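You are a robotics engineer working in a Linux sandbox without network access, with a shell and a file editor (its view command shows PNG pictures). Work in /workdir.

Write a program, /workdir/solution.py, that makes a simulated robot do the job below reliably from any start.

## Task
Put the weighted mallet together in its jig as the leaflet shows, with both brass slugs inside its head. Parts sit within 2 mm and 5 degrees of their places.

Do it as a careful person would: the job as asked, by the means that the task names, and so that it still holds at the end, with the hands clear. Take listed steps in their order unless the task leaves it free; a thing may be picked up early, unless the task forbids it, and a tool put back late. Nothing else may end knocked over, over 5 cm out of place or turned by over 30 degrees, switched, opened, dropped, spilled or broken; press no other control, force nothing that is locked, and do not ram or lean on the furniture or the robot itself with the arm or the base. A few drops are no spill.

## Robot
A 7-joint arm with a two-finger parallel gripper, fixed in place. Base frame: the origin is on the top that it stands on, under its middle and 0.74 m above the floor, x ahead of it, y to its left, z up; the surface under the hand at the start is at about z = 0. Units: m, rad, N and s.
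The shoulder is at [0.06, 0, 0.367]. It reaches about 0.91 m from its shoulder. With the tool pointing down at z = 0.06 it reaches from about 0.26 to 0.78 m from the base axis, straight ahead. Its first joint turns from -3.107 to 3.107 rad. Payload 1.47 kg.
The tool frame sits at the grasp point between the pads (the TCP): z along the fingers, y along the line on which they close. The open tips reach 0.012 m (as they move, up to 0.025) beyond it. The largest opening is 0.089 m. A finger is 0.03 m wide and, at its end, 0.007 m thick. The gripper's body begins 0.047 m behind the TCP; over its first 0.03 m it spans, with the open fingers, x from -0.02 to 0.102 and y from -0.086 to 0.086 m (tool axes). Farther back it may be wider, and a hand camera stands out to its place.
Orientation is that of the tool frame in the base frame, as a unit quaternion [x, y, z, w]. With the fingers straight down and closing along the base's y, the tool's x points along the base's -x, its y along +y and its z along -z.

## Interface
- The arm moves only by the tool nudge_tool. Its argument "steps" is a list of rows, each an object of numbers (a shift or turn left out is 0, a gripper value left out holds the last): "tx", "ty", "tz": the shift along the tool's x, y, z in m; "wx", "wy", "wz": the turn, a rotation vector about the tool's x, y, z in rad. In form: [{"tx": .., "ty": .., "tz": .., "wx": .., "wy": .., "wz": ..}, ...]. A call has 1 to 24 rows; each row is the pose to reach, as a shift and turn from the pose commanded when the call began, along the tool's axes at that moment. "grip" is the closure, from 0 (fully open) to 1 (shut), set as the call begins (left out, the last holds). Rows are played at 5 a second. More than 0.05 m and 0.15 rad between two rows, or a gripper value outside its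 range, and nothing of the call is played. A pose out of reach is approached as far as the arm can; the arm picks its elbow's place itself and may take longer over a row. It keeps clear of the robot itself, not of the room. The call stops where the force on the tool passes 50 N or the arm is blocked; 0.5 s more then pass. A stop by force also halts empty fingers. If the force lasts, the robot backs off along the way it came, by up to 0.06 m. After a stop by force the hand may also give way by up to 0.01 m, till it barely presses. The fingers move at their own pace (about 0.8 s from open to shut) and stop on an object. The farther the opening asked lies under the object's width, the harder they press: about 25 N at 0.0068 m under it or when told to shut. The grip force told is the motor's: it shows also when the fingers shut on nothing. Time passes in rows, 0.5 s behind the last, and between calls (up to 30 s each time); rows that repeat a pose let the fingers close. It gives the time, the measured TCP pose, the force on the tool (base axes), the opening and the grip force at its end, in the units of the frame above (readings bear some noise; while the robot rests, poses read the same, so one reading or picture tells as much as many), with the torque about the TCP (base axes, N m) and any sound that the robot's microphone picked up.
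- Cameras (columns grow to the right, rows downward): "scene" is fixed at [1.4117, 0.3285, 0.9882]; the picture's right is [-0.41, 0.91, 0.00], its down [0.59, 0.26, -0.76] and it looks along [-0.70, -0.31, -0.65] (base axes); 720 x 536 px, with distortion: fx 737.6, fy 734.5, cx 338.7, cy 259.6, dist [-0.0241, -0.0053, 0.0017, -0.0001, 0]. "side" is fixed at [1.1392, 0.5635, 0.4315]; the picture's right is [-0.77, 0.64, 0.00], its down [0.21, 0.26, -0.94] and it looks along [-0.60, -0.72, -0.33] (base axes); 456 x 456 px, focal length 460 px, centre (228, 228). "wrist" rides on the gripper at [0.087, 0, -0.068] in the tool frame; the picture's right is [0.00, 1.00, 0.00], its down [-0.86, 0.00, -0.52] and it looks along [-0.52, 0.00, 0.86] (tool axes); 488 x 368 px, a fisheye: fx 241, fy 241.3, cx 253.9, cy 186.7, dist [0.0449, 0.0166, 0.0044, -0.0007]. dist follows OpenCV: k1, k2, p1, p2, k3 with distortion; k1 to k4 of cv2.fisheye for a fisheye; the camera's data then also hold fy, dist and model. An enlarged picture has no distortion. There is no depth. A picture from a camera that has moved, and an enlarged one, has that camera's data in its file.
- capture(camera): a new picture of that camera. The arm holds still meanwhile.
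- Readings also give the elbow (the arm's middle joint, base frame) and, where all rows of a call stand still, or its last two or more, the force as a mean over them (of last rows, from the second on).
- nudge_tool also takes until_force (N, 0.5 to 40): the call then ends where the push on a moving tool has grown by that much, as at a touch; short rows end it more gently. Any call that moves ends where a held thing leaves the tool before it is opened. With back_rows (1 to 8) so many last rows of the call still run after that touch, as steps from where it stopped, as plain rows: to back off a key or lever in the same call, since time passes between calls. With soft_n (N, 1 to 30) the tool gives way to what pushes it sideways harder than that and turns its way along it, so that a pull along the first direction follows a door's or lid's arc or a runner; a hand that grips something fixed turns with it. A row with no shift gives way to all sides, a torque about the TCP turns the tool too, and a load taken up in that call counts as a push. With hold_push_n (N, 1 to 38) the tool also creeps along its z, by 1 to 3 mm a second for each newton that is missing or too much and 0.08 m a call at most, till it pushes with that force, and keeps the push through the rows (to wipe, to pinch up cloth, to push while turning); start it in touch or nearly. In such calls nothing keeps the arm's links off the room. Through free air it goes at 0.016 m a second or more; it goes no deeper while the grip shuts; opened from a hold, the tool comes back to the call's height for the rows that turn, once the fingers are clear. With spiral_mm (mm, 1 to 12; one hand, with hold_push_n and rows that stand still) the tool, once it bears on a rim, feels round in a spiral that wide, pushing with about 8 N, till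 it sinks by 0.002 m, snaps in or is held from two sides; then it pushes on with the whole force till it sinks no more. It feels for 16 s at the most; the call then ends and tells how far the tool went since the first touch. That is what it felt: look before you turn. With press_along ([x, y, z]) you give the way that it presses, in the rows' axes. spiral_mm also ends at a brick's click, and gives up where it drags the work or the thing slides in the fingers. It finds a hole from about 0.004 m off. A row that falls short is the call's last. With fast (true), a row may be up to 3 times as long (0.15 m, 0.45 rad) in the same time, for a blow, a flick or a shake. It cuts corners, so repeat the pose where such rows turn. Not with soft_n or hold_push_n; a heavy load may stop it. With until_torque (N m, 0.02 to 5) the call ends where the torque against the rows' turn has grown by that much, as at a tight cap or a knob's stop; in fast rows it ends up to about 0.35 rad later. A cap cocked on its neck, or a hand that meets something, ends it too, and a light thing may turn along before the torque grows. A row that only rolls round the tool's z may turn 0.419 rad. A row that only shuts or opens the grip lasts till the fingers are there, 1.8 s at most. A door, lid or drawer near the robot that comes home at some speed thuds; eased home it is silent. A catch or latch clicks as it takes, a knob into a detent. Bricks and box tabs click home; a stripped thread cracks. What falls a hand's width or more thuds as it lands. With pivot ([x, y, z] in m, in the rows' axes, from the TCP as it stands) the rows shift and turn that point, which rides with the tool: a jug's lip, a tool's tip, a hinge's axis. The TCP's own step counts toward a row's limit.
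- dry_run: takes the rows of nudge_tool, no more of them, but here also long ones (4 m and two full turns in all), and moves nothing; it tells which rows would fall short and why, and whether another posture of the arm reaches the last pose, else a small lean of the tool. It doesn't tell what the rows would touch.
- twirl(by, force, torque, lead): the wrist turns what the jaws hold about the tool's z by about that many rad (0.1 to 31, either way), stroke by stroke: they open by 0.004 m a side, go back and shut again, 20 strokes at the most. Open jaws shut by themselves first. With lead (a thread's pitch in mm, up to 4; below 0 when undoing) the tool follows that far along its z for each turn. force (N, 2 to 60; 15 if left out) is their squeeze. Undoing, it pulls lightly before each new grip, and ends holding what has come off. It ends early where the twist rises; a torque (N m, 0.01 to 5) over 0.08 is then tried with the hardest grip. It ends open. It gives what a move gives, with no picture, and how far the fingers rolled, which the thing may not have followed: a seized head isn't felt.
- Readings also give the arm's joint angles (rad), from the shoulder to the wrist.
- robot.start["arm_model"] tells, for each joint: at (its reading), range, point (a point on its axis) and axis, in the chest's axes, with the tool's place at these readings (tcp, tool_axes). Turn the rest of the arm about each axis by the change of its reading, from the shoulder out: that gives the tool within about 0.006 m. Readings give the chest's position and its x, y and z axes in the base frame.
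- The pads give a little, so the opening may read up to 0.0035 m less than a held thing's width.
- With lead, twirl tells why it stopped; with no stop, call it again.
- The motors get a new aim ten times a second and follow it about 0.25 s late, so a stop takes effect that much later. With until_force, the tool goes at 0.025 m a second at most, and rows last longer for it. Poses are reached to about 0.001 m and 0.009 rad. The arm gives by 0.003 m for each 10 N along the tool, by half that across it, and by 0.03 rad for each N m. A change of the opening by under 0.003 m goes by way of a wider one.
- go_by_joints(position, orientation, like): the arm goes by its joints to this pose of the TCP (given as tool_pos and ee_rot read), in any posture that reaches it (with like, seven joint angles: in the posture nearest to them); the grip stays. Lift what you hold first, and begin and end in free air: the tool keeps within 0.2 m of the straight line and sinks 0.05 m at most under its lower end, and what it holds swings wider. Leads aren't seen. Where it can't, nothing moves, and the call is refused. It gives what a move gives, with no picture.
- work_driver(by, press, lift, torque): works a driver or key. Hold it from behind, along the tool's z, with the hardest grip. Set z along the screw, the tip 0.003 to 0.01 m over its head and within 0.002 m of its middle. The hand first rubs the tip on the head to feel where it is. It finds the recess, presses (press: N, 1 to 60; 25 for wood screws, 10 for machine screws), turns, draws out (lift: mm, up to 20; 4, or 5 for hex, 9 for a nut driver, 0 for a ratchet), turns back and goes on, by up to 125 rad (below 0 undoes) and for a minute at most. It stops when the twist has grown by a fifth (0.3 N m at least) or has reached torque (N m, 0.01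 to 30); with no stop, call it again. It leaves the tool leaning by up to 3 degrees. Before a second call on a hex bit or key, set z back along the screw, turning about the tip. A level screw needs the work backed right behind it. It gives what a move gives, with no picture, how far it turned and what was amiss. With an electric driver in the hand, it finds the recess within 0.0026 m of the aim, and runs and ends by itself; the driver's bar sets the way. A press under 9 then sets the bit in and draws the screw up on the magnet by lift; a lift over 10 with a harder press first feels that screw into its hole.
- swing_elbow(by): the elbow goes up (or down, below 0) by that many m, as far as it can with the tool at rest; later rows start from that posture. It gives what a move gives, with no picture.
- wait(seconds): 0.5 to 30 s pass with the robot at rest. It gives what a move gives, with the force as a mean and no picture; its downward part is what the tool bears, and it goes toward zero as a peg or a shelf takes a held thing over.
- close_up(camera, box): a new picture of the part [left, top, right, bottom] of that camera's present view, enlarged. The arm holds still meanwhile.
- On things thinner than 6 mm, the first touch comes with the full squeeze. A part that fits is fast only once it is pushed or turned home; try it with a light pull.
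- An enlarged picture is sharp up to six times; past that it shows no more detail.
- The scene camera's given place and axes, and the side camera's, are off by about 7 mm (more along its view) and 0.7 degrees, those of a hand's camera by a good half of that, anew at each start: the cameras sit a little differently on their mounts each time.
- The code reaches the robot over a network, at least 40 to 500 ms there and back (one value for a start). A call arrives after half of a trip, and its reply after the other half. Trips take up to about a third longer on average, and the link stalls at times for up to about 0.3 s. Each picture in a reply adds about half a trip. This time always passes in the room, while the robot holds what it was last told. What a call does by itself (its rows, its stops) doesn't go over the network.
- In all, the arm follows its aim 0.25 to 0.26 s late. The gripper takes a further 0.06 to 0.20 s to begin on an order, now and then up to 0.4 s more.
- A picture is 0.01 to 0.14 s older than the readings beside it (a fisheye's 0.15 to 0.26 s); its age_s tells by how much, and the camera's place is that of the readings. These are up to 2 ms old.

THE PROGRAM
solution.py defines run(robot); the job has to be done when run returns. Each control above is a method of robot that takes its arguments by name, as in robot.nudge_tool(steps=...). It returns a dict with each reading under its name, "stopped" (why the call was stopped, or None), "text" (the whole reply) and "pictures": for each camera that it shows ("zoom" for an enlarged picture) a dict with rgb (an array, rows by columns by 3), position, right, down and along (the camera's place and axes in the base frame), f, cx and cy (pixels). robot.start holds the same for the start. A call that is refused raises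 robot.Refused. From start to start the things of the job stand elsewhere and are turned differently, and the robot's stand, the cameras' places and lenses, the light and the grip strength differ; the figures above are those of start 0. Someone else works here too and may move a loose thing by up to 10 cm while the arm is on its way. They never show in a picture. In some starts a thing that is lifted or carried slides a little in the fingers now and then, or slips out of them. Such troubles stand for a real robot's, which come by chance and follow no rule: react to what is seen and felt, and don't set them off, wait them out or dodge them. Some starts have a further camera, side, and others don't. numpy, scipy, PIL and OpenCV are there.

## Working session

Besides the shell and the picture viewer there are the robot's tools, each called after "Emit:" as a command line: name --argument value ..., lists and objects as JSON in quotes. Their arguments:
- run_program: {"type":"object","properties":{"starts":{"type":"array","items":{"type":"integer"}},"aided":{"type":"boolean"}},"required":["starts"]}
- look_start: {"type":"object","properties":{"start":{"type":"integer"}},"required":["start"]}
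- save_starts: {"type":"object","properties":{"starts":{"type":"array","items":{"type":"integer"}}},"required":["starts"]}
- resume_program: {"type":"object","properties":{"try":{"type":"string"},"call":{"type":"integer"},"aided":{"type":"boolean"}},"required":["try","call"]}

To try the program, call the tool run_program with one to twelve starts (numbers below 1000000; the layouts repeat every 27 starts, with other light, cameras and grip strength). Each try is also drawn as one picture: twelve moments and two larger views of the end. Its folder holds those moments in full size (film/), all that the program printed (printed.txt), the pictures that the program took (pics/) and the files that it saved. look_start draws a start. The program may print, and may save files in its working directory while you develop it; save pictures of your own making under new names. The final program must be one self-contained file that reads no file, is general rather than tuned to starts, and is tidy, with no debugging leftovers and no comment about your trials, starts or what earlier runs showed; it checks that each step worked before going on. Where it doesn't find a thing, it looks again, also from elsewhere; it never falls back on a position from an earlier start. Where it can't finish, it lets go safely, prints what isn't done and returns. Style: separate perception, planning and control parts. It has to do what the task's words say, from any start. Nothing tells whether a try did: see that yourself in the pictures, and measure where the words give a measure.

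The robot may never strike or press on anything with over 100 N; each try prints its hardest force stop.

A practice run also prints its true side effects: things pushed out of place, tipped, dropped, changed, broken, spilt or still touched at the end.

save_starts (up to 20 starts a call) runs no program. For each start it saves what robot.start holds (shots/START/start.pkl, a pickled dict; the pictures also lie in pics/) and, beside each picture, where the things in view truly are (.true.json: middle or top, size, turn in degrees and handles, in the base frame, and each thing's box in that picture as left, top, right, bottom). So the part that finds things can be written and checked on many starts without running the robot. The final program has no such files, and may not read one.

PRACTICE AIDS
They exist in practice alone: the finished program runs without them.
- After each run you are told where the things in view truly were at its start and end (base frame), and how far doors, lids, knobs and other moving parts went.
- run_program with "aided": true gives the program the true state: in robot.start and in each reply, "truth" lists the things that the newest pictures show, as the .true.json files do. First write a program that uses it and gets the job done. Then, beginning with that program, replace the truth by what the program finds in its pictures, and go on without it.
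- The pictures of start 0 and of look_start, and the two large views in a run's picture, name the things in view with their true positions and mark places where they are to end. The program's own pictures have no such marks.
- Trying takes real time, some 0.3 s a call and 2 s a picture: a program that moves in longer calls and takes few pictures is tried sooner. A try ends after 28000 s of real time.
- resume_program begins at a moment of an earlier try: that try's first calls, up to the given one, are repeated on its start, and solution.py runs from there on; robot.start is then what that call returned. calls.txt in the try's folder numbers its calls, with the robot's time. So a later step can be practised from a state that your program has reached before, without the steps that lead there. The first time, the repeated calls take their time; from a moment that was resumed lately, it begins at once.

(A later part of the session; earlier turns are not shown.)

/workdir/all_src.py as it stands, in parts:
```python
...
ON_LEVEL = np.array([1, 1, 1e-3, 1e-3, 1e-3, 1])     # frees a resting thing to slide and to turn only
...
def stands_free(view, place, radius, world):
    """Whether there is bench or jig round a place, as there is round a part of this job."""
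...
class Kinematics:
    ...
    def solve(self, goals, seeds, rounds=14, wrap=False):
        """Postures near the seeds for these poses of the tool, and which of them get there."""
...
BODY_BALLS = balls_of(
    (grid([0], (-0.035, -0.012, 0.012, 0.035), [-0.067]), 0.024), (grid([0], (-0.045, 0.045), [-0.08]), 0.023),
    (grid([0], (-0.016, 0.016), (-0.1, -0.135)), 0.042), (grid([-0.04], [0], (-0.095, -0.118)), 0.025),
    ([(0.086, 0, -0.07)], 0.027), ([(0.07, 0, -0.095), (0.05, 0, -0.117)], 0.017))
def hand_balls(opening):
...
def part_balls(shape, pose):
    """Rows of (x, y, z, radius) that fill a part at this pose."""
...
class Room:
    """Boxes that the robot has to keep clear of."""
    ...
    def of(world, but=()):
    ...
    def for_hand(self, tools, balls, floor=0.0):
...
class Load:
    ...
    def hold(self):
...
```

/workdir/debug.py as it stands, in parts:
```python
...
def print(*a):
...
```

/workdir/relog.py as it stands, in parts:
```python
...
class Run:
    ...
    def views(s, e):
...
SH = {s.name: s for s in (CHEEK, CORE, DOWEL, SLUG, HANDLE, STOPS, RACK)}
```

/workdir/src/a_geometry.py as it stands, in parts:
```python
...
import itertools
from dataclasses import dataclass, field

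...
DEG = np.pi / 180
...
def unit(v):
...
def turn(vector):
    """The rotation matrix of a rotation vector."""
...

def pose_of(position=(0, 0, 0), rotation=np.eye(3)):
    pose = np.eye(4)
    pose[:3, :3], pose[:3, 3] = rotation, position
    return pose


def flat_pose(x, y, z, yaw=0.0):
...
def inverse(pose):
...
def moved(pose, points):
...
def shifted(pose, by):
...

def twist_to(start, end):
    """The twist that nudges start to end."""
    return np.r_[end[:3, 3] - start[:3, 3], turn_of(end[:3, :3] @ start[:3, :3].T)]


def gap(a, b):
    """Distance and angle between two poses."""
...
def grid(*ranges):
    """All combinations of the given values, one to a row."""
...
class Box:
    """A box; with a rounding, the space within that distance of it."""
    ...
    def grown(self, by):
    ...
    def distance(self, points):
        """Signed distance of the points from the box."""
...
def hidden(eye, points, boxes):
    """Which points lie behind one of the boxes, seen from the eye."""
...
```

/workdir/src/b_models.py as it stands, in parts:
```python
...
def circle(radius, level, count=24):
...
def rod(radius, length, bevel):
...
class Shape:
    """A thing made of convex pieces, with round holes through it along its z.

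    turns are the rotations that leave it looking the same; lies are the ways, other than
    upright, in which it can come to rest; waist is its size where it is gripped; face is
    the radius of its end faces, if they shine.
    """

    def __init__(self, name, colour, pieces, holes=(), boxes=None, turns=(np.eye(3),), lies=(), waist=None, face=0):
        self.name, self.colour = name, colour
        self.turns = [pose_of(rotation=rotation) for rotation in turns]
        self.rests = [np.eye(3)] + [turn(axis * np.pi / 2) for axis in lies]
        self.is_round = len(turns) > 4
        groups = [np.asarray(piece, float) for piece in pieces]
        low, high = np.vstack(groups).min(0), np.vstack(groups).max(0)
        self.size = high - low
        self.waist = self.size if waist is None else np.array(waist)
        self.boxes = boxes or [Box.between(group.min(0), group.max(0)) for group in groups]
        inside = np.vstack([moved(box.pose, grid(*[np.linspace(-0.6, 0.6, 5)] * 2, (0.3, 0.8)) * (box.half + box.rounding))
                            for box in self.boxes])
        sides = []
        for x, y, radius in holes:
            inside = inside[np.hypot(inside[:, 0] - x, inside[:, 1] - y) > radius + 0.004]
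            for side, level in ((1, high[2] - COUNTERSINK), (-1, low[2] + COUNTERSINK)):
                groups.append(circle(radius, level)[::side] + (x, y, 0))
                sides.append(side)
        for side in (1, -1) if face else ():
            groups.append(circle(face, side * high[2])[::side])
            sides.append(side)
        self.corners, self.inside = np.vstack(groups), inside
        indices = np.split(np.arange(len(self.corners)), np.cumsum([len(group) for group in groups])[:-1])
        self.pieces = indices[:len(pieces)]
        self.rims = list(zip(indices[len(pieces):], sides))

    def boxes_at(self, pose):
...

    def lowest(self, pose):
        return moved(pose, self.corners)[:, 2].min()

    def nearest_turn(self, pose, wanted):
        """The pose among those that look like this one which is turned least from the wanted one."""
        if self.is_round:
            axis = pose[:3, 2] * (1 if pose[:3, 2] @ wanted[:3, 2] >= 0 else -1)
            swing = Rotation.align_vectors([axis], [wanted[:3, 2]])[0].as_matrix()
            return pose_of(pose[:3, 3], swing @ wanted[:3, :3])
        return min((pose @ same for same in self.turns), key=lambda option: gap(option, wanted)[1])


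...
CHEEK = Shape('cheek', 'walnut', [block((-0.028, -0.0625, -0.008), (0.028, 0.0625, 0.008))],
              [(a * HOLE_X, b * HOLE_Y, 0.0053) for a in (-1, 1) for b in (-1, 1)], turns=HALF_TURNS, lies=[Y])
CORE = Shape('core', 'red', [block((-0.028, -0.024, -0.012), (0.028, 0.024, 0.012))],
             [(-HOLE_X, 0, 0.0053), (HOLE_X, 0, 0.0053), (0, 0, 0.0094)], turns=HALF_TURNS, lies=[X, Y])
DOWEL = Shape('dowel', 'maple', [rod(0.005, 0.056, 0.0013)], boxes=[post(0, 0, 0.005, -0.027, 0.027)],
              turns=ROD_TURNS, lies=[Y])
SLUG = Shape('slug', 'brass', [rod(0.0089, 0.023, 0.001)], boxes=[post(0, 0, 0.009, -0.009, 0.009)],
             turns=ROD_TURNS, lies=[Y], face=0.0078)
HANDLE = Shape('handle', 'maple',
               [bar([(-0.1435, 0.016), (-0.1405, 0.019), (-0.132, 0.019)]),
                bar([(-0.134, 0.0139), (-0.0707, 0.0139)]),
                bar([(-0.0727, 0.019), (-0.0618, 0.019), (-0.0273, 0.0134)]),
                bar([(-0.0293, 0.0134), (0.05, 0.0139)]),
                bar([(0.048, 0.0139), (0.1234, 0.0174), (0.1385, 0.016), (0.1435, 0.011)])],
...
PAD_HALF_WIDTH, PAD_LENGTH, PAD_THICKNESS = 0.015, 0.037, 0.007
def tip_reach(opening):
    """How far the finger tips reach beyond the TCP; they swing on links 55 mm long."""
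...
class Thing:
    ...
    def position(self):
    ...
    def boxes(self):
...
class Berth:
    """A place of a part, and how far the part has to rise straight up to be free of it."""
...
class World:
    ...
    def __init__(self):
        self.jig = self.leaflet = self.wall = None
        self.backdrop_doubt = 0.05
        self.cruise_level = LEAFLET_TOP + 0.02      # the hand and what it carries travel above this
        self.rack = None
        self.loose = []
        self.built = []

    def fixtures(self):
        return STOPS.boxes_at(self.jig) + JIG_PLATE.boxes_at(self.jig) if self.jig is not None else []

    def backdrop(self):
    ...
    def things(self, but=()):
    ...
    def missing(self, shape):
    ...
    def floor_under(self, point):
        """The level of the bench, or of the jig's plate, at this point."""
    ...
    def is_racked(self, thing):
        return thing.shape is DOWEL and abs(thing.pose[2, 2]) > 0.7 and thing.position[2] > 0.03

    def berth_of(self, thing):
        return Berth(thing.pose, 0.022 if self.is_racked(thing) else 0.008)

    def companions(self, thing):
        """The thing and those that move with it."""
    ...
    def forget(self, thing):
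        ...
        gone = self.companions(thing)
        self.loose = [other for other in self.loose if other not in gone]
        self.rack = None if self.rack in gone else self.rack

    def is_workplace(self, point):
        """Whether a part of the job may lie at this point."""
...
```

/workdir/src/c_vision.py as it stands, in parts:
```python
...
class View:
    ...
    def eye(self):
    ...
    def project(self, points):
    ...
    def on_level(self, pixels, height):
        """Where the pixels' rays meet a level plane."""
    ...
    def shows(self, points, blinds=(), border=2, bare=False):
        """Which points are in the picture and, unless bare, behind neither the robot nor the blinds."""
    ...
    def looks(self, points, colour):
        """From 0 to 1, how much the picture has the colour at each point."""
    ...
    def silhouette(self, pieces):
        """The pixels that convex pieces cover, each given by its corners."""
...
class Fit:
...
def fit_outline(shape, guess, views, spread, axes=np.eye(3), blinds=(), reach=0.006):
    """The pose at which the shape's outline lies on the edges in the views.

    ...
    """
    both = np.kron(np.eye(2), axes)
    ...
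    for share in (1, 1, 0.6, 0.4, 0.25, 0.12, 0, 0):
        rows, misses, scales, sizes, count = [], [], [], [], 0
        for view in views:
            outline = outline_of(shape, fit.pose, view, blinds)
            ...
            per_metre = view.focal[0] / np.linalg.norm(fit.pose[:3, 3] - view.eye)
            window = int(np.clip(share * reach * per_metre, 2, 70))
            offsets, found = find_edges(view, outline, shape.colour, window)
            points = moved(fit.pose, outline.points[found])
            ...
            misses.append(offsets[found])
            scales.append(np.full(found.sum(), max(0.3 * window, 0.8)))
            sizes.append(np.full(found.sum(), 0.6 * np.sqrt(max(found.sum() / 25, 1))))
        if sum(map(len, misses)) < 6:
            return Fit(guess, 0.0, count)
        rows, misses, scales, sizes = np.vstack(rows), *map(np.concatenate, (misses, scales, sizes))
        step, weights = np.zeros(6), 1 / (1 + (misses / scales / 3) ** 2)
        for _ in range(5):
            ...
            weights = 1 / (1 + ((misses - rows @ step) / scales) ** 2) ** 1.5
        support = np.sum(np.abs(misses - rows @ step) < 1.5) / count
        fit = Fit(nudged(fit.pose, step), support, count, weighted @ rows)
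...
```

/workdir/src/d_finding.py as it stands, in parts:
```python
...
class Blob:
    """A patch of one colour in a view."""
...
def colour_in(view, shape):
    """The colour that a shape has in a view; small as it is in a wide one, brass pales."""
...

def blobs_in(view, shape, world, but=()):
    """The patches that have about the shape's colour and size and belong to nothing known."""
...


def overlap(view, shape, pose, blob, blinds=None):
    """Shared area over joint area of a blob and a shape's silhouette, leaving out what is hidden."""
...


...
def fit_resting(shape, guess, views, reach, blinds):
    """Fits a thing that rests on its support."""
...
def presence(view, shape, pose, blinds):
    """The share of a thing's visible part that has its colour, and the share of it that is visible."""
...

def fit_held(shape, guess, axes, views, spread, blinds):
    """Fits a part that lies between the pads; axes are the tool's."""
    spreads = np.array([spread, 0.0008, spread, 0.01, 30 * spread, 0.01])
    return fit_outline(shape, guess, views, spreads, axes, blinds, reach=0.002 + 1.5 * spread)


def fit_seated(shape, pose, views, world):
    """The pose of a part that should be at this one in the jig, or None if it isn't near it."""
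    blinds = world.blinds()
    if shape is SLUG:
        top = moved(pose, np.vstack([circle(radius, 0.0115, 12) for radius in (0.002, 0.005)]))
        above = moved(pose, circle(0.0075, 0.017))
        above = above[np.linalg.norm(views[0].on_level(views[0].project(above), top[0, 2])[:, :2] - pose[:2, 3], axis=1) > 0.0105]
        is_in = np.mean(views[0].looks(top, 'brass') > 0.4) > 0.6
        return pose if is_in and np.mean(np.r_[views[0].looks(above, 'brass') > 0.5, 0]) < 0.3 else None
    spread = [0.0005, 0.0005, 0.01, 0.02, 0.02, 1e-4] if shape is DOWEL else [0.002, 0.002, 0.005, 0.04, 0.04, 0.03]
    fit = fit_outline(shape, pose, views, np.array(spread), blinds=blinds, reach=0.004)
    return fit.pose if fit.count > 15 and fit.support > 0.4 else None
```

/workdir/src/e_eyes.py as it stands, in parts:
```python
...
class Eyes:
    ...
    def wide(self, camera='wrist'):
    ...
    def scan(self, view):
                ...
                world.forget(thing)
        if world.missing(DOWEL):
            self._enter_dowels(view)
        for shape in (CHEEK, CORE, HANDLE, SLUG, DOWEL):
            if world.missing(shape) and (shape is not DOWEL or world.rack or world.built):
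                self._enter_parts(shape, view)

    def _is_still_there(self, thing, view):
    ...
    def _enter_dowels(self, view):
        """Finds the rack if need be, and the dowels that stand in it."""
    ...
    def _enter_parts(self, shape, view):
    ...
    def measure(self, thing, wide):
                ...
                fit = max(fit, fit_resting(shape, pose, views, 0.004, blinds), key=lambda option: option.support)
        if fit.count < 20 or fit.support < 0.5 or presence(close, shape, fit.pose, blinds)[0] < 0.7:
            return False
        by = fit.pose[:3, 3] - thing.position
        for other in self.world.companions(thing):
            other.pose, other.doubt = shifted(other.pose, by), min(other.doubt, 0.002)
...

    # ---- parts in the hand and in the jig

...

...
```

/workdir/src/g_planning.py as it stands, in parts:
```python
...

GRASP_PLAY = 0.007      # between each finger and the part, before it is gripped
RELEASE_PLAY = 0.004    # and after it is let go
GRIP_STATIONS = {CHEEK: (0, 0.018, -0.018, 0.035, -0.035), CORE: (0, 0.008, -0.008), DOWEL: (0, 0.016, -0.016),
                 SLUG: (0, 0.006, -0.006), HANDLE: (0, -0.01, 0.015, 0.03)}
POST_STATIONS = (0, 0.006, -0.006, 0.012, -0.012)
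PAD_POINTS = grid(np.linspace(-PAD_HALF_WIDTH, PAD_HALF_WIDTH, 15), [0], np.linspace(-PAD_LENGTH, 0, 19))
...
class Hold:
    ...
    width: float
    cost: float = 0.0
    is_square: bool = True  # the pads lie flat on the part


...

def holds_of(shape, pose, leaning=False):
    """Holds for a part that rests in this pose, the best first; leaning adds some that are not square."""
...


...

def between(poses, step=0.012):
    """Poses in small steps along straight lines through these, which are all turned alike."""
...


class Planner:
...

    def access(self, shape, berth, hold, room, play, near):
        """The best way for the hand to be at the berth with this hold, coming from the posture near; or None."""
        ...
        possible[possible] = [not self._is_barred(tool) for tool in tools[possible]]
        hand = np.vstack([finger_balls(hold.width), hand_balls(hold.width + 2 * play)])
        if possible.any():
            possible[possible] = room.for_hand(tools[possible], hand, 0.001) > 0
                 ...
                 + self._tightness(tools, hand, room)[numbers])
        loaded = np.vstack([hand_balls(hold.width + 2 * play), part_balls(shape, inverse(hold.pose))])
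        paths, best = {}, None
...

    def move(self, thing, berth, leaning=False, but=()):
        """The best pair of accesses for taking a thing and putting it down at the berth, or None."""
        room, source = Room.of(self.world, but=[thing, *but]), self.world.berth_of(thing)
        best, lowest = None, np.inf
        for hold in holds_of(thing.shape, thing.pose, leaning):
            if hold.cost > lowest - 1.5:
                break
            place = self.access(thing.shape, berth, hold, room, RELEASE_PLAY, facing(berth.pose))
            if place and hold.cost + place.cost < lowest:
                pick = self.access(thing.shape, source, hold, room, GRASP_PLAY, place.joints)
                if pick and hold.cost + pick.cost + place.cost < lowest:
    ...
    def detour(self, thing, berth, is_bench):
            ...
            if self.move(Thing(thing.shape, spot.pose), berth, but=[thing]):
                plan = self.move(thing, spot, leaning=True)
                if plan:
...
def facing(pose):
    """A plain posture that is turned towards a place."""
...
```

View /workdir/v/slug.png

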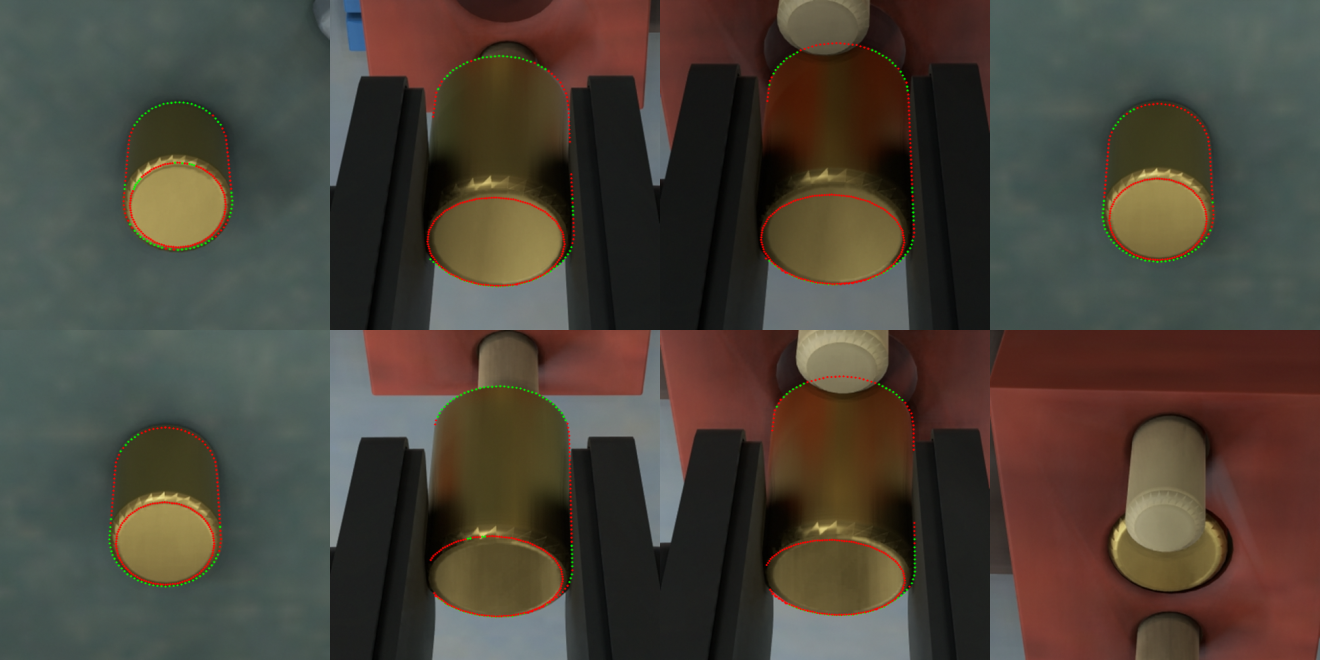

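```bash
cd /workdir && python3 - <<'E'
def edit(p, *pairs):
    s = open(p).read()
    for a, b in pairs:
        assert s.count(a) == 1, (p, s.count(a), a[:60])
        s = s.replace(a, b)
    open(p, 'w').write(s)
open('ed.py', 'w').write('''def edit(p, *pairs):
    p = '/workdir/' + p; s = open(p).read()
    for a, b in pairs:
        assert s.count(a) == 1, (p, s.count(a), a[:80])
        s = s.replace(a, b)
    open(p, 'w').write(s)
def cut(p, start, end, new):
    """replace from start up to (not including) end; end None = to the file's end"""
    p = '/workdir/' + p; s = open(p).read()
    assert s.count(start) == 1, (p, s.count(start), start)
    i = s.index(start); j = len(s) if end is None else s.index(end, i + 1)
    open(p, 'w').write(s[:i] + new + s[j:])
''')
from ed import *
edit('src/b_models.py',
('''waist is its size where it is gripped; face is
    the radius of its end faces, if they shine.''', '''waist is its size where it is gripped; haze is
    how unsharp its outline looks.'''),
('''    def __init__(self, name, colour, pieces, holes=(), boxes=None, turns=(np.eye(3),), lies=(), waist=None, face=0):
        self.name, self.colour = name, colour''', '''    def __init__(self, name, colour, pieces, holes=(), boxes=None, turns=(np.eye(3),), lies=(), waist=None,
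                 haze=0.0001):
        self.name, self.colour, self.haze = name, colour, haze'''),
('''        for side in (1, -1) if face else ():
            groups.append(circle(face, side * high[2])[::side])
            sides.append(side)
''', ''),
('face=0.0078', 'haze=0.00025'),
('''        self.loose = []
        self.built = []
''', '''        self.loose = []
        self.built = []
        self.gone = []          # parts that are no longer where they were seen
        self.fallen = None      # a part that has left the hand and may lie anyhow, as it was last known
'''),
('''    def berth_of(self, thing):
        return Berth(thing.pose, 0.022 if self.is_racked(thing) else 0.008)

''', ''),
('''        return thing.shape is DOWEL and abs(thing.pose[2, 2]) > 0.7 and thing.position[2] > 0.03
''', '''        return (thing.shape is DOWEL and self.rack is not None and abs(thing.pose[2, 2]) > 0.9
                and self.rack.boxes()[0].distance(thing.position) < 0.018)
'''),
('''        self.loose = [other for other in self.loose if other not in gone]
''', '''        self.gone += [other for other in self.loose if other in gone]
        self.loose = [other for other in self.loose if other not in gone]
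'''))
edit('src/c_vision.py',
('''        rows, misses, scales, sizes, count = [], [], [], [], 0
''', '''        rows, misses, scales, sizes, count = [], [], [], [], 0
'''),
('''            window = int(np.clip(share * reach * per_metre, 2, 70))
''', '''            haze = max(shape.haze * per_metre, 0.6)
            window = int(np.clip(share * reach * per_metre, 1 + 2 * haze, 70))
'''),
('''            scales.append(np.full(found.sum(), max(0.3 * window, 0.8)))
            sizes.append(np.full(found.sum(), 0.6 * np.sqrt(max(found.sum() / 25, 1))))
''', '''            noises.append(np.tile([haze, max(0.3 * window, 1.3 * haze), haze * np.sqrt(max(found.sum() / 25, 1))],
                                  (found.sum(), 1)))
'''),
("rows, misses, scales, sizes, count = [], [], [], [], 0", "rows, misses, noises, count = [], [], [], 0"),
("        rows, misses, scales, sizes = np.vstack(rows), *map(np.concatenate, (misses, scales, sizes))\n",
 "        rows, misses, (hazes, scales, sizes) = np.vstack(rows), np.concatenate(misses), np.vstack(noises).T\n"),
("np.abs(misses - rows @ step) < 1.5)", "np.abs(misses - rows @ step) < 2.5 * hazes)"))

cut('src/d_finding.py', 'def blobs_in(', 'def overlap(', '''def unexplained(view, shape, world, but=()):
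    """The pixels that have the shape's colour and belong to nothing known."""
    mask = (view.mask(colour_in(view, shape)) > 0.55).astype(np.uint8)
    known = [thing for thing in world.things(but) if thing.shape.colour in (shape.colour, 'maple')]
    mask[view.silhouette([box.grown(thing.doubt + 0.001).corners() for thing in known for box in thing.boxes()
                          if view.shows(box.pose[:3, 3], border=-150, bare=True)[0]])] = 0
    return cv2.morphologyEx(mask, cv2.MORPH_OPEN, np.ones((3, 3), np.uint8))


def blobs_in(view, shape, world, but=(), least=0.25):
    """The unexplained patches of about the shape's size, or down to the least share of its smallest face."""
    _, labels, sizes, centres = cv2.connectedComponentsWithStats(unexplained(view, shape, world, but), connectivity=4)
    faces, found = np.prod(shape.size) / shape.size, []
    for k in np.flatnonzero(sizes[1:, 4] > 10) + 1:
        place = view.on_level(centres[k], shape.size.min() / 2)[0]
        area = sizes[k, 4] * (np.linalg.norm(place - view.eye) / view.focal[0]) ** 2
        if (least * faces.min() < area < 1.8 * np.linalg.norm(faces) and world.is_workplace(place)
                and view.shows(place, world.backdrop())[0]):
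            found.append(Blob(ndimage.binary_fill_holes(labels == k), place, area))
    return found


''')
cut('src/d_finding.py', 'def fit_held(', None, '''def fit_held(shape, guess, axes, views, spread, blinds):
    """Fits a part that lies between the pads; axes are the tool's."""
    spreads = np.array([spread, 0.0008, spread, 0.01, 20 * spread, 0.01])
    return fit_outline(shape, guess, views, spreads, axes, blinds, reach=0.002 + 1.5 * spread)


def fit_seated(shape, seat, views, world):
    """The pose of the part that sits at this seat in the jig, or None if there is none or it isn't home."""
    blinds = world.blinds()
    if shape is SLUG:
        return seat if is_slug_flush(seat, views[0], world) else None
    spread = {DOWEL: (0.0005, 0.0005, 0.01, 0.02, 0.02, 1e-4),
              HANDLE: (0.002, 0.002, 0.0003, 0.003, 0.003, 0.03)}.get(shape, (0.002, 0.002, 0.005, 0.04, 0.04, 0.03))
    fit = fit_outline(shape, seat, views, np.array(spread), blinds=blinds, reach=0.004)
    is_plain = fit.count > 15 and fit.support > 0.6 and presence(views[0], shape, fit.pose, blinds)[0] > 0.6
    return fit.pose if is_plain and is_home(shape, fit.pose, seat) else None


def is_slug_flush(seat, view, world):
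    """Whether there is brass in the core's hole and none beside it, as there would be if it stood out."""
    dowels = [box.grown(0.001) for thing in world.built if thing.shape is DOWEL for box in thing.boxes()]
    top = moved(seat, np.vstack([circle(radius, 0.0115) for radius in (0.003, 0.006)]))
    beside = moved(seat, circle(0.012, 0.0125, 48))
    top, beside = (view.looks(points, 'brass')[view.shows(points, dowels)] for points in (top, beside))
    return len(top) > 8 and np.mean(top > 0.4) > 0.7 and np.sum(beside > 0.5) < 5


def is_home(shape, pose, seat):
    """Whether a part sits at its seat. Its neighbours hold each part sideways, all but the handle's far end."""
    miss = inverse(seat) @ shape.nearest_turn(pose, seat)
    limits = {HANDLE: (0.0019, 0.0015, 0.002), DOWEL: (0.002, 0.002, 0.0025)}.get(shape, (0.0024, 0.0024, 0.0018))
    return bool(np.all(np.abs(miss[:3, 3]) < limits)) and gap(np.eye(4), miss)[1] < 4 * DEG


class Evidence:
    """What a view shows of a part whose pose is not known: where its colour is, and rays that must meet it."""

    def __init__(self, view, shape, place, radius, world):
        self.view, self.shape, self.blinds = view, shape, world.blinds()
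        own = ndimage.binary_fill_holes(view.mask(colour_in(view, shape)) > 0.45)
        self.away = ndimage.distance_transform_edt(~own) * np.linalg.norm(place - view.eye) / view.focal[0]
        pixels = np.argwhere(unexplained(view, shape, world))[:, ::-1]
        rays = view.rays(pixels[::len(pixels) // 600 + 1]) if len(pixels) else np.empty((0, 3))
        nearest = view.eye + rays * (rays @ (place - view.eye))[:, None]
        keep = np.linalg.norm(nearest - place, axis=1) < radius
        keep[keep] = ~hidden(view.eye, nearest[keep], world.backdrop())
        self.rays = rays[keep][::keep.sum() // 60 + 1]

    def misfit(self, poses, points):
        """For each pose: how far the part's points stray from its colour, plus how far the rays pass it by."""
        view, flat = self.view, points.reshape(-1, 3)
        u, v = np.round(view.project(flat)).astype(int).T
        stray = np.minimum(self.away[np.clip(v, 0, view.height - 1), np.clip(u, 0, view.width - 1)], 0.006)
        stray[stray > 0] *= np.where(view.shows(flat[stray > 0], self.blinds), 1, 0.05)
        passing = np.full((len(poses), len(self.rays)), 0.008)
        for box in self.shape.boxes:
            frames = poses @ box.pose
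            way = np.abs(self.rays @ frames[:, :3, :3])
            moment = np.abs(np.cross((frames[:, None, :3, 3] - view.eye), self.rays) @ frames[:, :3, :3])
            extent = np.roll(way, 1, 2) * np.roll(box.half, 2) + np.roll(way, 2, 2) * np.roll(box.half, 1)
            passing = np.minimum(passing, ((moment - extent) / np.sqrt(1.0001 - way ** 2)).max(2) - box.rounding)
        return stray.reshape(len(poses), -1).mean(1) + np.maximum(passing, 0).sum(1) / max(len(self.rays), 1)


def seek_poses(shape, starts, evidence, spread, axes=np.eye(3), solids=()):
    """The few poses that suit the evidence best, found by ever smaller random steps from the best starts."""
    random = np.random.default_rng(0)
    corners = shape.corners[np.concatenate(shape.pieces)]
    marks = np.vstack([points[random.permutation(len(points))[:28]] for points in (corners, shape.inside)])

    def misfit(poses):
        points = marks @ poses[:, :3, :3].swapaxes(1, 2) + poses[:, None, :3, 3]
        depth = np.min([points[..., 2]] + [box.distance(points) for box in solids], axis=0)
        return np.mean([view.misfit(poses, points) for view in evidence], 0) + np.maximum(-depth, 0).mean(1)

    poses = starts[np.argsort(misfit(starts))[:20]]
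    for scale in np.geomspace(1, 0.05, 18):
        steps = random.normal(size=(len(poses), 16, 6)) * spread * scale
        steps[:, 0] = 0
        options = scattered(np.repeat(poses, 16, 0), steps.reshape(-1, 6), axes)
        misfits = misfit(options).reshape(len(poses), 16)
        poses = options[misfits.argmin(1) + 16 * np.arange(len(poses))]
    distinct = []
    for pose in poses[np.argsort(misfits.min(1))]:
        if all(np.any(np.array(gap(shape.nearest_turn(pose, other), other)) > (0.004, 0.15)) for other in distinct):
            distinct.append(pose)
    return distinct[:4]


def refit_held(shape, guess, axes, views, world):
    """Fits a part that may have slid and turned a good way between the pads."""
    spread = np.array([0.004, 0, 0.004, 0, 0.15, 0])
    starts = scattered(np.tile(guess, (600, 1, 1)), np.random.default_rng(0).normal(size=(600, 6)) * 2 * spread, axes)
    evidence = [Evidence(view, shape, guess[:3, 3], shape.size.max() / 2 + 0.02, world) for view in views]
    return max((fit_held(shape, pose, axes, views, 0.002, world.blinds())
                for pose in seek_poses(shape, starts, evidence, spread, axes)), key=lambda fit: fit.support)


def fit_fallen(shape, place, views, world):
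    """Fits a part that lies near the place, however tilted and on whatever, to views from several sides."""
    radius, blinds, random = shape.size.max() / 2 + 0.04, world.blinds(), np.random.default_rng(0)
    evidence = [Evidence(view, shape, place, radius, world) for view in views]
    sights = [(seen.view.eye, unit(np.median(seen.rays, 0))) for seen in evidence if len(seen.rays) > 8]
    if len(sights) < 2:
        return Fit(pose_of(place))
    across = [np.eye(3) - np.outer(ray, ray) for _, ray in sights]
    middle = np.linalg.solve(sum(across) + 0.01 * np.eye(3),
                             sum(part @ eye for part, (eye, _) in zip(across, sights)) + 0.01 * place)
    spread = np.r_[np.full(3, 0.002 + 0.03 * shape.size.max()), np.full(3, 0.25)]
    starts = np.array([pose_of(middle, turn(Z * yaw) @ rest) for yaw in np.arange(0, 360, 3) * DEG for rest in shape.rests])
    starts = np.concatenate([scattered(starts, random.normal(size=(len(starts), 6)) * spread * (1, 1, 1, tilt, tilt, 0))
                             for tilt in (0, 0, 0.5, 0.5, 1, 1, 2, 2, 3)])
    solids = [box for box in blinds if box.distance(middle) < radius]
    poses = seek_poses(shape, starts, evidence, spread, solids=solids)
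    if shape is CORE:
        poses.append(poses[0] @ flat_pose(0, 0, 0, np.pi / 2))
    fit = max((fit_outline(shape, pose, views, 2 * spread, blinds=blinds, reach=0.005) for pose in poses),
              key=lambda option: option.support * min(option.count / 60, 1))
    flat = laid_flat(shape, fit.pose, world.floor_under(fit.pose[:3, 3]))
    if np.all(np.array(gap(flat, fit.pose)) < (0.002, 0.002 / shape.size.max() + 0.02)):
        fit = fit_resting(shape, flat, views, 0.002, blinds)
    return fit


def laid_flat(shape, pose, level):
    """The pose nearest to this one in which the part lies flat on that level."""
    up = pose[2, :3] * ((0, 0, 1) if abs(pose[2, 2]) > 0.7 else (1, 1, 0))
    if not shape.is_round:
        up = up * (np.abs(up) == np.abs(up).max())
    flat = pose_of(pose[:3, 3], swing_between(pose[:3, :3] @ unit(up), Z) @ pose[:3, :3])
    return shifted(flat, Z * (level - shape.lowest(flat)))
''')
edit('src/a_geometry.py', ('''def twist_to(start, end):''', '''def scattered(poses, twists, axes=np.eye(3)):
    """Each of many poses nudged by its own twist, along the given axes."""
    result = poses.copy()
    result[:, :3, 3] += twists[:, :3] @ axes.T
    result[:, :3, :3] = turn(twists[:, 3:] @ axes.T) @ poses[:, :3, :3]
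    return result


def twist_to(start, end):'''),
('''def pose_of(''', '''def swing_between(a, b):
    """The least rotation that takes one direction to another."""
    axis = np.cross(a, b)
    return turn(unit(axis) * np.arctan2(np.linalg.norm(axis), a @ b))


def pose_of('''))
edit('src/b_models.py', ('''            swing = Rotation.align_vectors([axis], [wanted[:3, 2]])[0].as_matrix()
            return pose_of(pose[:3, 3], swing @ wanted[:3, :3])''', '''            return pose_of(pose[:3, 3], swing_between(wanted[:3, 2], axis) @ wanted[:3, :3])'''))
E
cat > t_slug.py <<'E'
from relog import *
r = Run('011_start5')
seen = 0
for e in r.log:
    if e['tag'] == 'seated' or (e['shape'] == 'slug' and 250 < e['n'] < 670): continue
    sh = SH[e['shape']]; vs = r.views(e); bl = [Box(*b) for b in e['world']]
    if e['tag'] == 'held':
        f = fit_held(sh, e['guess'], e['tool'][:3,:3], vs, 0.002, bl)
        tr = min((np.array(t['centre']) for t in e['truth'] if t['name'].endswith(sh.name)), key=lambda c: np.linalg.norm(c - f.pose[:3,3]))
        if sh in (SLUG, DOWEL) or e['n'] % 2: print(e['tag'], sh.name, '%.2f' % f.support, (twist_to(e['guess'], f.pose) * 1e3).round(1), 'e', ((f.pose[:3,3] - tr) * 1e3).round(1))
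    elif sh is SLUG:
        f = fit_resting(sh, e['guess'], vs, 0.005, []); print('measure slug %.2f' % f.support)
E
python3 t_slug.py
```

```text
held cheek 0.93 [ 0.2  0.2  0.   0.2  2.8 -0.9] e [-0.4  0.2  0.1]
held dowel 0.99 [-0.3  0.5  0.5  7.5 -3.4 -0.4] e [0.2 0.8 1.1]
held dowel 1.00 [-0.2 -0.  -0.3 -2.8 -2.  -0.1] e [0.7 0.2 0.4]
held dowel 0.99 [-1.2 -0.   0.1 10.6 -6.9 -0.2] e [-0.4  0.8 -0.3]
held dowel 1.00 [ 0.8  0.2  0.4 -2.3  4.2 -0. ] e [0.  0.5 0.6]
held dowel 0.99 [ -0.8   0.3  -0.1   8.3 -10.6  -0.4] e [-0.9  0.8  0.1]
held dowel 0.98 [-0.2 -0.   0.1  0.5 -2.3 -0.2] e [-0.4  0.6 -0.1]
held dowel 0.99 [  0.1  -0.4  -0.2 -13.8  21.4  -0.5] e [-0.4  0.4 -0. ]
held dowel 1.00 [-0.4  0.2 -0.1  3.6 -6.9 -0.4] e [-1.  -0.1 -0.3]
held dowel 1.00 [-0.6 -0.2 -0.5 -9.5 17.6 -0.4] e [-0.5  0.3 -0.4]
held dowel 0.97 [ 1.1 -0.   1.3 -4.5  9.5 -0.2] e [0.2 0.4 0.1]
held dowel 0.99 [ -1.9  -0.3  -0.3   9.9 -12.9  -0.3] e [-0.2 -0.  -0.6]
held dowel 0.97 [ 0.4 -0.2  0.9 -4.4  7.9 -0.2] e [ 0.2 -0.   0.4]
held core 0.88 [-0.1  1.5 -0.4 10.5 -3.8 -1.3] e [-0.5  0.8 -0.3]
held core 0.87 [-0.  -0.3  0.4  0.1  0.4  0.7] e [ 0.2 -0.1  0.3]
measure slug 0.73
held slug 0.79 [ -0.    0.5   1.3  -4.3 -22.6  -0.7] e [-0.   0.9  0.4]
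held slug 0.70 [ -0.    0.1  -0.4  -0.7 -11.4  -0.3] e [0.5 0.1 0.7]
measure slug 0.72
measure slug 0.72
measure slug 0.72
held slug 0.97 [  0.7   0.9   1.3  -4.1 -10.1  -0.6] e [0.9 0.7 1.2]
held slug 0.73 [ -0.5  -0.3  -0.3  -2.3 -20.1  -1. ] e [1.5 0.9 1.3]
held handle 0.96 [-0.2  1.1 -0.1 -1.7  0.9 -3. ] e [-0.5  1.  -0.3]
held handle 0.95 [-0.2 -0.5 -0.   0.8  0.1  0.4] e [-1.1  1.4  0.1]
held cheek 0.95 [ 0.2  0.   0.3  1.8 -0.1  0.4] e [ 0.4  0.9 -0.1]
```

```bash
cd /workdir && sed -i 's/rod(0.0089, 0.023, 0.001)/rod(0.009, 0.023, 0.001)/' src/b_models.py && python3 t_slug.py | grep slug; python3 - <<'E'
from ed import *
edit('src/e_eyes.py',
('''        if world.missing(DOWEL):
            self._enter_dowels(view)
        for shape in (CHEEK, CORE, HANDLE, SLUG, DOWEL):
            if world.missing(shape) and (shape is not DOWEL or world.rack or world.built):
                self._enter_parts(shape, view)
''', '''        wanted = [shape for shape in (CHEEK, CORE, HANDLE, SLUG, DOWEL)
                  if world.missing(shape) and not (world.fallen and world.fallen.shape is shape)]
        if DOWEL in wanted:
            self._enter_dowels(view)
        for shape in wanted:
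            if shape is not DOWEL:
                self._enter_parts(shape, view)
'''),
('''        if fit.count < 20 or fit.support < 0.5 or presence(close, shape, fit.pose, blinds)[0] < 0.7:
            return False
''', '''        if fit.count < 20 or fit.support < 0.5 or presence(close, shape, fit.pose, blinds)[0] < 0.7:
            share, seen = presence(close, shape, thing.pose, blinds)
            return thing.doubt <= self.mount_doubt and (share > 0.85 or seen < 0.2)
'''))
cut('src/e_eyes.py', '    # ---- parts in the hand and in the jig', None, '''    def suspects(self, shape, wide):
        """The places at which a wide view shows something of the shape's colour that is not known."""
        blobs = blobs_in(wide, shape, self.world, least=0.15)
        return [blob.place for blob in sorted(blobs, key=lambda blob: -blob.area)
                if stands_free(wide, blob.place, shape.size.max() / 2, self.world)]

    def around(self, shape, place):
        """An enlarged view of all that a part lying about this place can cover."""
        reach = shape.size.max() / 2 + 0.02
        return self.close(place + np.vstack([circle(reach, 0), circle(reach, 0.05)]))

    def fallen(self, shape, place, views):
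        """The part that lies about this place, however tilted; or None."""
        fit = fit_fallen(shape, place, views, self.world)
        shares, seen = np.array([presence(view, shape, fit.pose, self.world.blinds()) for view in views]).T
        if fit.count < 50 or fit.support < 0.55 or shares @ seen < 0.7 * seen.sum():
            return None
        return Thing(shape, fit.pose, self.mount_doubt)

    # ---- parts in the hand and in the jig

    def _views_of(self, shape, pose):
        close = self.close(moved(pose, shape.corners), margin=0.012)
        return [] if close is None else [close, self.wide()] if shape.size.max() > 0.1 else [close]

    def held(self, shape, in_hand, mates=()):
        """The pose in the tool's frame of the part that is held about so, or None if it isn't to be made out.

        The mates, built parts that it is to join, are measured anew in the same pictures.
        """
        tool, world = self.arm.pose, self.world
        views = self._views_of(shape, tool @ in_hand)
        if not views:
            return None
        fit = fit_held(shape, tool @ in_hand, tool[:3, :3], views, 0.002, world.blinds())
        if fit.support < (0.6 if shape is SLUG else 0.8):
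            fit = max(fit, refit_held(shape, tool @ in_hand, tool[:3, :3], views, world),
                      key=lambda option: option.support - 0.08 * (option is not fit))
        if fit.count < 20 or fit.support < 0.45:
            return None
        cover = [box.grown(0.001) for box in shape.boxes_at(fit.pose)]
        for mate in mates:
            found = fit_outline(mate.shape, mate.pose, views, 0.001 * ON_LEVEL, blinds=world.blinds(but=[mate]) + cover,
                                reach=0.003)
            if found.count > 15 and found.support > 0.65:
                mate.pose = found.pose
        return inverse(tool) @ fit.pose

    def seated(self, shape, seat):
        """The pose of the part that sits at this seat in the jig, or None if there is none or it isn't home."""
        views = self._views_of(shape, seat)
        return fit_seated(shape, seat, views, self.world) if views else None
''')

edit('src/g_planning.py',
('''    cost: float = 0.0
    is_square: bool = True  # the pads lie flat on the part
''', '''    play: float             # between each finger and the part, when they are open
    cost: float = 0.0
    is_square: bool = True  # the pads lie flat on the part

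    @property
    def opening(self):
        return self.width + 2 * self.play
'''),
('''GRASP_PLAY = 0.007      # between each finger and the part, before it is gripped
RELEASE_PLAY = 0.004    # and after it is let go
''', '''GRASP_PLAY, TIGHT_PLAY, RELEASE_PLAY = 0.007, 0.003, 0.004
'''))
cut('src/g_planning.py', 'def holds_of(', 'def between(', '''def holds_of(shape, pose, awkward=False):
    """Holds for a part that rests in this pose, the best first.

    awkward adds those for a tight spot: with little play, leaning sideways, or by a rod's two ends.
    """
    pose = laid_flat(shape, pose, 0)
    if shape.is_round and abs(pose[2, 2]) < 0.7:
        up = pose[2, :3]
        axes = [np.cross(up, Z)] + [Z] * awkward
    else:
        up = np.round(pose[2, :3])
        axes = [X] if shape.is_round else [axis for axis in np.eye(3) if not axis @ up and shape.waist @ axis < 0.07]
    is_post = shape.is_round and abs(up[2]) > 0.7
    sides = (1,) if sum(up @ same[:3, :3] @ up > 0.99 for same in shape.turns) > 1 else (1, -1)
    deepest = shape.extent(up) - (0.001 if shape.is_round else 0.0025)
    depths = {min(depth, deepest) for depth in ((0.0105, 0.021, 0.032) if is_post else (0.0105, 0.0215))}
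    stances = [(tilt * DEG, 0) for tilt in range(-70, 71, 10)]
    if awkward and not shape.is_round:
        stances += itertools.product((0, -20 * DEG, 20 * DEG), np.array([15, -15, 22, -22]) * DEG)
    holds = [_hold(shape, up, axis * side, *stance, depth, station)
             for axis, side, stance, depth, station in itertools.product(
                 axes, sides, stances, depths, POST_STATIONS if is_post else GRIP_STATIONS[shape])]
    holds = list(filter(None, holds))
    if awkward:
        holds += [replace(hold, play=TIGHT_PLAY, cost=hold.cost + 1) for hold in holds if hold.is_square]
    return sorted(holds, key=lambda hold: hold.cost)


def _hold(shape, up, across, tilt, roll, depth, station):
    """The hold with the fingers closing along across, and their lowest corner so deep under the part's top."""
    along = np.cross(across, up)
    along *= np.sign(along.sum())
    width, height, length = (shape.extent(axis) for axis in (across, up, along))
    rotation = np.column_stack([np.cross(across, -up), across, -up]) @ turn(Y * tilt) @ turn(X * roll)
    width = width * np.cos(roll) + 0.4 * height * abs(np.sin(roll))
    tip = tip_reach(width)
    pad = (PAD_POINTS + Z * tip) @ rotation.T
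    level = height / 2 - depth - (pad @ up).min() + (width / 2 + GRASP_PLAY + 0.004) * abs(np.sin(roll))
    middle = pad[pad @ up + level < height / 2].mean(0)
    pose = pose_of(up * level + along * (station - middle @ along) - across * (middle @ across), rotation)
    steps = np.linspace(-0.5, 0.5, 57)
    face = (np.outer(steps * shape.size[2], Z) if shape.is_round and not across[2] else
            grid(steps[::4] * min(length, 0.14), steps[::4] * height) @ np.array([along, up]))
    x, _, z = moved(inverse(pose), face).T
    border = 0.001 if shape.is_round and not up[2] else 0.0025
    contact = face[(np.abs(x) < PAD_HALF_WIDTH - border) & (z < tip - border) & (z > tip - PAD_LENGTH)]
    extent = np.sqrt(12 * contact.var(0).sum()) if len(contact) > 2 else 0
    body = min(np.min(box.distance(moved(pose, BODY_BALLS[:, :3])) - BODY_BALLS[:, 3]) for box in shape.boxes)
    if extent < 0.0045 or body < 0:
        return None
    cost = (0.6 * (tilt / (30 * DEG)) ** 2 + 0.008 / extent + 30 * abs(station) + 12 * abs(roll)
            + 0.3 * (depth > 0.03) + 1.0 * (depth < 0.011 and not shape.is_round))
    return Hold(pose, width, GRASP_PLAY, cost, not roll)


''')
edit('src/b_models.py', ('''    def lowest(self, pose):''', '''    def extent(self, axis):
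        """The size where it is gripped, along one of its own axes or across a rod."""
        return np.linalg.norm(self.waist * axis)

    def lowest(self, pose):'''))
edit('src/a_geometry.py', ('import dataclass, field', 'import dataclass, field, replace'))
edit('src/g_planning.py',
('def access(self, shape, berth, hold, room, play, near):', 'def access(self, shape, berth, hold, room, near):'),
('hand_balls(hold.width + 2 * play)])\n        if possible', 'hand_balls(hold.opening)])\n        if possible'),
('np.vstack([hand_balls(hold.width + 2 * play), part_balls', 'np.vstack([hand_balls(hold.opening), part_balls'),
('''    def move(self, thing, berth, leaning=False, but=()):''', '''    def berth_of(self, thing):
        """The berth of a loose thing: it has to rise till it is free of what it lies on or in."""
        rises = np.arange(0.008, 0.06, 0.002)
        room = Room.of(self.world, but=[thing]).for_hand(np.array([shifted(thing.pose, Z * rise) for rise in rises]),
                                                         part_balls(thing.shape, np.eye(4)))
        return Berth(thing.pose, rises[np.argmax(room > 0.002)])

    def move(self, thing, berth, awkward=False, but=()):'''),
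('self.world.berth_of(thing)\n        best', 'self.berth_of(thing)\n        best'),
('holds_of(thing.shape, thing.pose, leaning)', 'holds_of(thing.shape, thing.pose, awkward)'),
('self.access(thing.shape, berth, hold, room, RELEASE_PLAY, facing(berth.pose))', 'self.access(thing.shape, berth, replace(hold, play=RELEASE_PLAY), room, facing(berth.pose))'),
('self.access(thing.shape, source, hold, room, GRASP_PLAY, place.joints)', 'self.access(thing.shape, source, hold, room, place.joints)'),
('leaning=True', 'awkward=True'))
E
cat t_plan.py
```

```text
measure slug 0.74
held slug 0.80 [ 0.   0.4  1.3 -1.7 -0.2 -0.1] e [0.  0.8 0.4]
held slug 0.72 [ -0.4   0.2  -0.8  -1.6 -10.1  -0.5] e [0.1 0.2 0.4]
measure slug 0.72
measure slug 0.73
measure slug 0.73
held slug 0.97 [ 0.2  1.   0.9 -4.3 -6.9 -0.7] e [0.5 0.8 0.8]
held slug 0.74 [ -0.9  -0.3  -0.6  -3.4 -15.5  -0.9] e [1.1 0.9 0.9]
from dev import *
fix = pickle.load(open('v/fix.pkl','rb'))
def truth(s):
    T = {}
    for f in glob.glob(f'shots/{s}/pics/*.true.json'):
        for t in json.load(open(f))['things']: T[(t['name'].split()[-1], tuple(t['centre']))] = t
    return T
SH = {s.name: s for s in PART_COUNTS}
def world_of(s):
    T = truth(s); W = World(); jig = fix[s][0]; W.jig = flat_pose(*jig[:2,3], 0, round(yaw_of(jig)/DEG/45)*45*DEG); W.backdrop_doubt = 0.008; W.cruise_level = 0.072
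    W.wall = W.jig @ flat_pose(0, 0.45, 0, 0); W.leaflet = fix[s][1] if s != 19 and s != 5 else W.jig @ flat_pose(.1, .3, 0, 0)
    for (n, c), t in T.items():
        if n == 'leaflet': W.leaflet = flat_pose(c[0], c[1], 0, t['yaw']*DEG)
        if n in SH: W.loose.append(Thing(SH[n], flat_pose(*c, t['yaw']*DEG), 0.001))
    d = np.array([t.position for t in W.loose if t.shape is DOWEL]); w = np.linalg.svd(d-d.mean(0))[2][0]
    W.rack = Thing(RACK, flat_pose(*d.mean(0)[:2], 0.011, np.arctan2(w[1], w[0])), 0.001)
    return W
STEPS = [(CHEEK,(0,0,.02),.014,0)] + [(DOWEL,(a*HOLE_X,b*HOLE_Y,.04),.022,0) for b in (-1,1) for a in (-1,1)] + [(CORE,(0,b*HOLE_Y,.04),.046,0) for b in (-1,1)] + [(SLUG,(0,b*HOLE_Y,.0395),.018,.013) for b in (-1,1)] + [(HANDLE,(NECK_TO_MIDDLE,0,.04),.03,0), (CHEEK,(0,0,.06),.022,0)]
def tilt(a): return np.arccos(min(-a.path[2][2,2],1))/DEG
if __name__ == '__main__':
  for s in map(int, sys.argv[1:]) if len(sys.argv) > 1 else range(20):
    st = load(s); W = world_of(s); P = Planner(Kinematics(st), W); q = np.array(st['joint angles']); line = f'{s}:'; t0 = time.time()
    for shape, at, rise, drop in STEPS:
        c = [t for t in W.loose if t.shape is shape]
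        if not c: line += ' none'; continue
        th = c[0]; goal = W.jig @ pose_of(at); berth = Berth(shifted(goal, Z*drop), rise)
        plan = P.move(th, berth); tag = ''
        if plan is None:
            for n, spot in zip(range(12), P.free_spots(th, lambda p: True)):
                first = P.move(th, spot, leaning=True)
                if first: break
            if first:
                tag = f'[via{n} t{tilt(first[0]):.0f} sq{first[0].hold.is_square:d}]'; th.pose = spot.pose; plan = P.move(th, berth)
        if plan is None: line += f' {shape.name[:2]}:FAIL{tag}{th.position[:2].round(2)}'
        else:
            a, b = plan
            r1 = P.route(q, a.joints, hand_balls(a.hold.width+.014)); r2 = P.route(a.joints, b.joints, np.vstack([hand_balls(a.hold.width), part_balls(shape, inverse(a.hold.pose))]), [th]); q = b.joints
            line += f' {shape.name[:2]}{tag}:{tilt(a):.0f}/{a.cost:.1f}/{b.cost:.1f}/' + ''.join('X' if r is None else str(len(r)) for r in (r1, r2))
        W.loose.remove(th); th.pose = goal; W.built.append(th)
    print(line, 't %.0f' % (time.time()-t0), flush=True)
```

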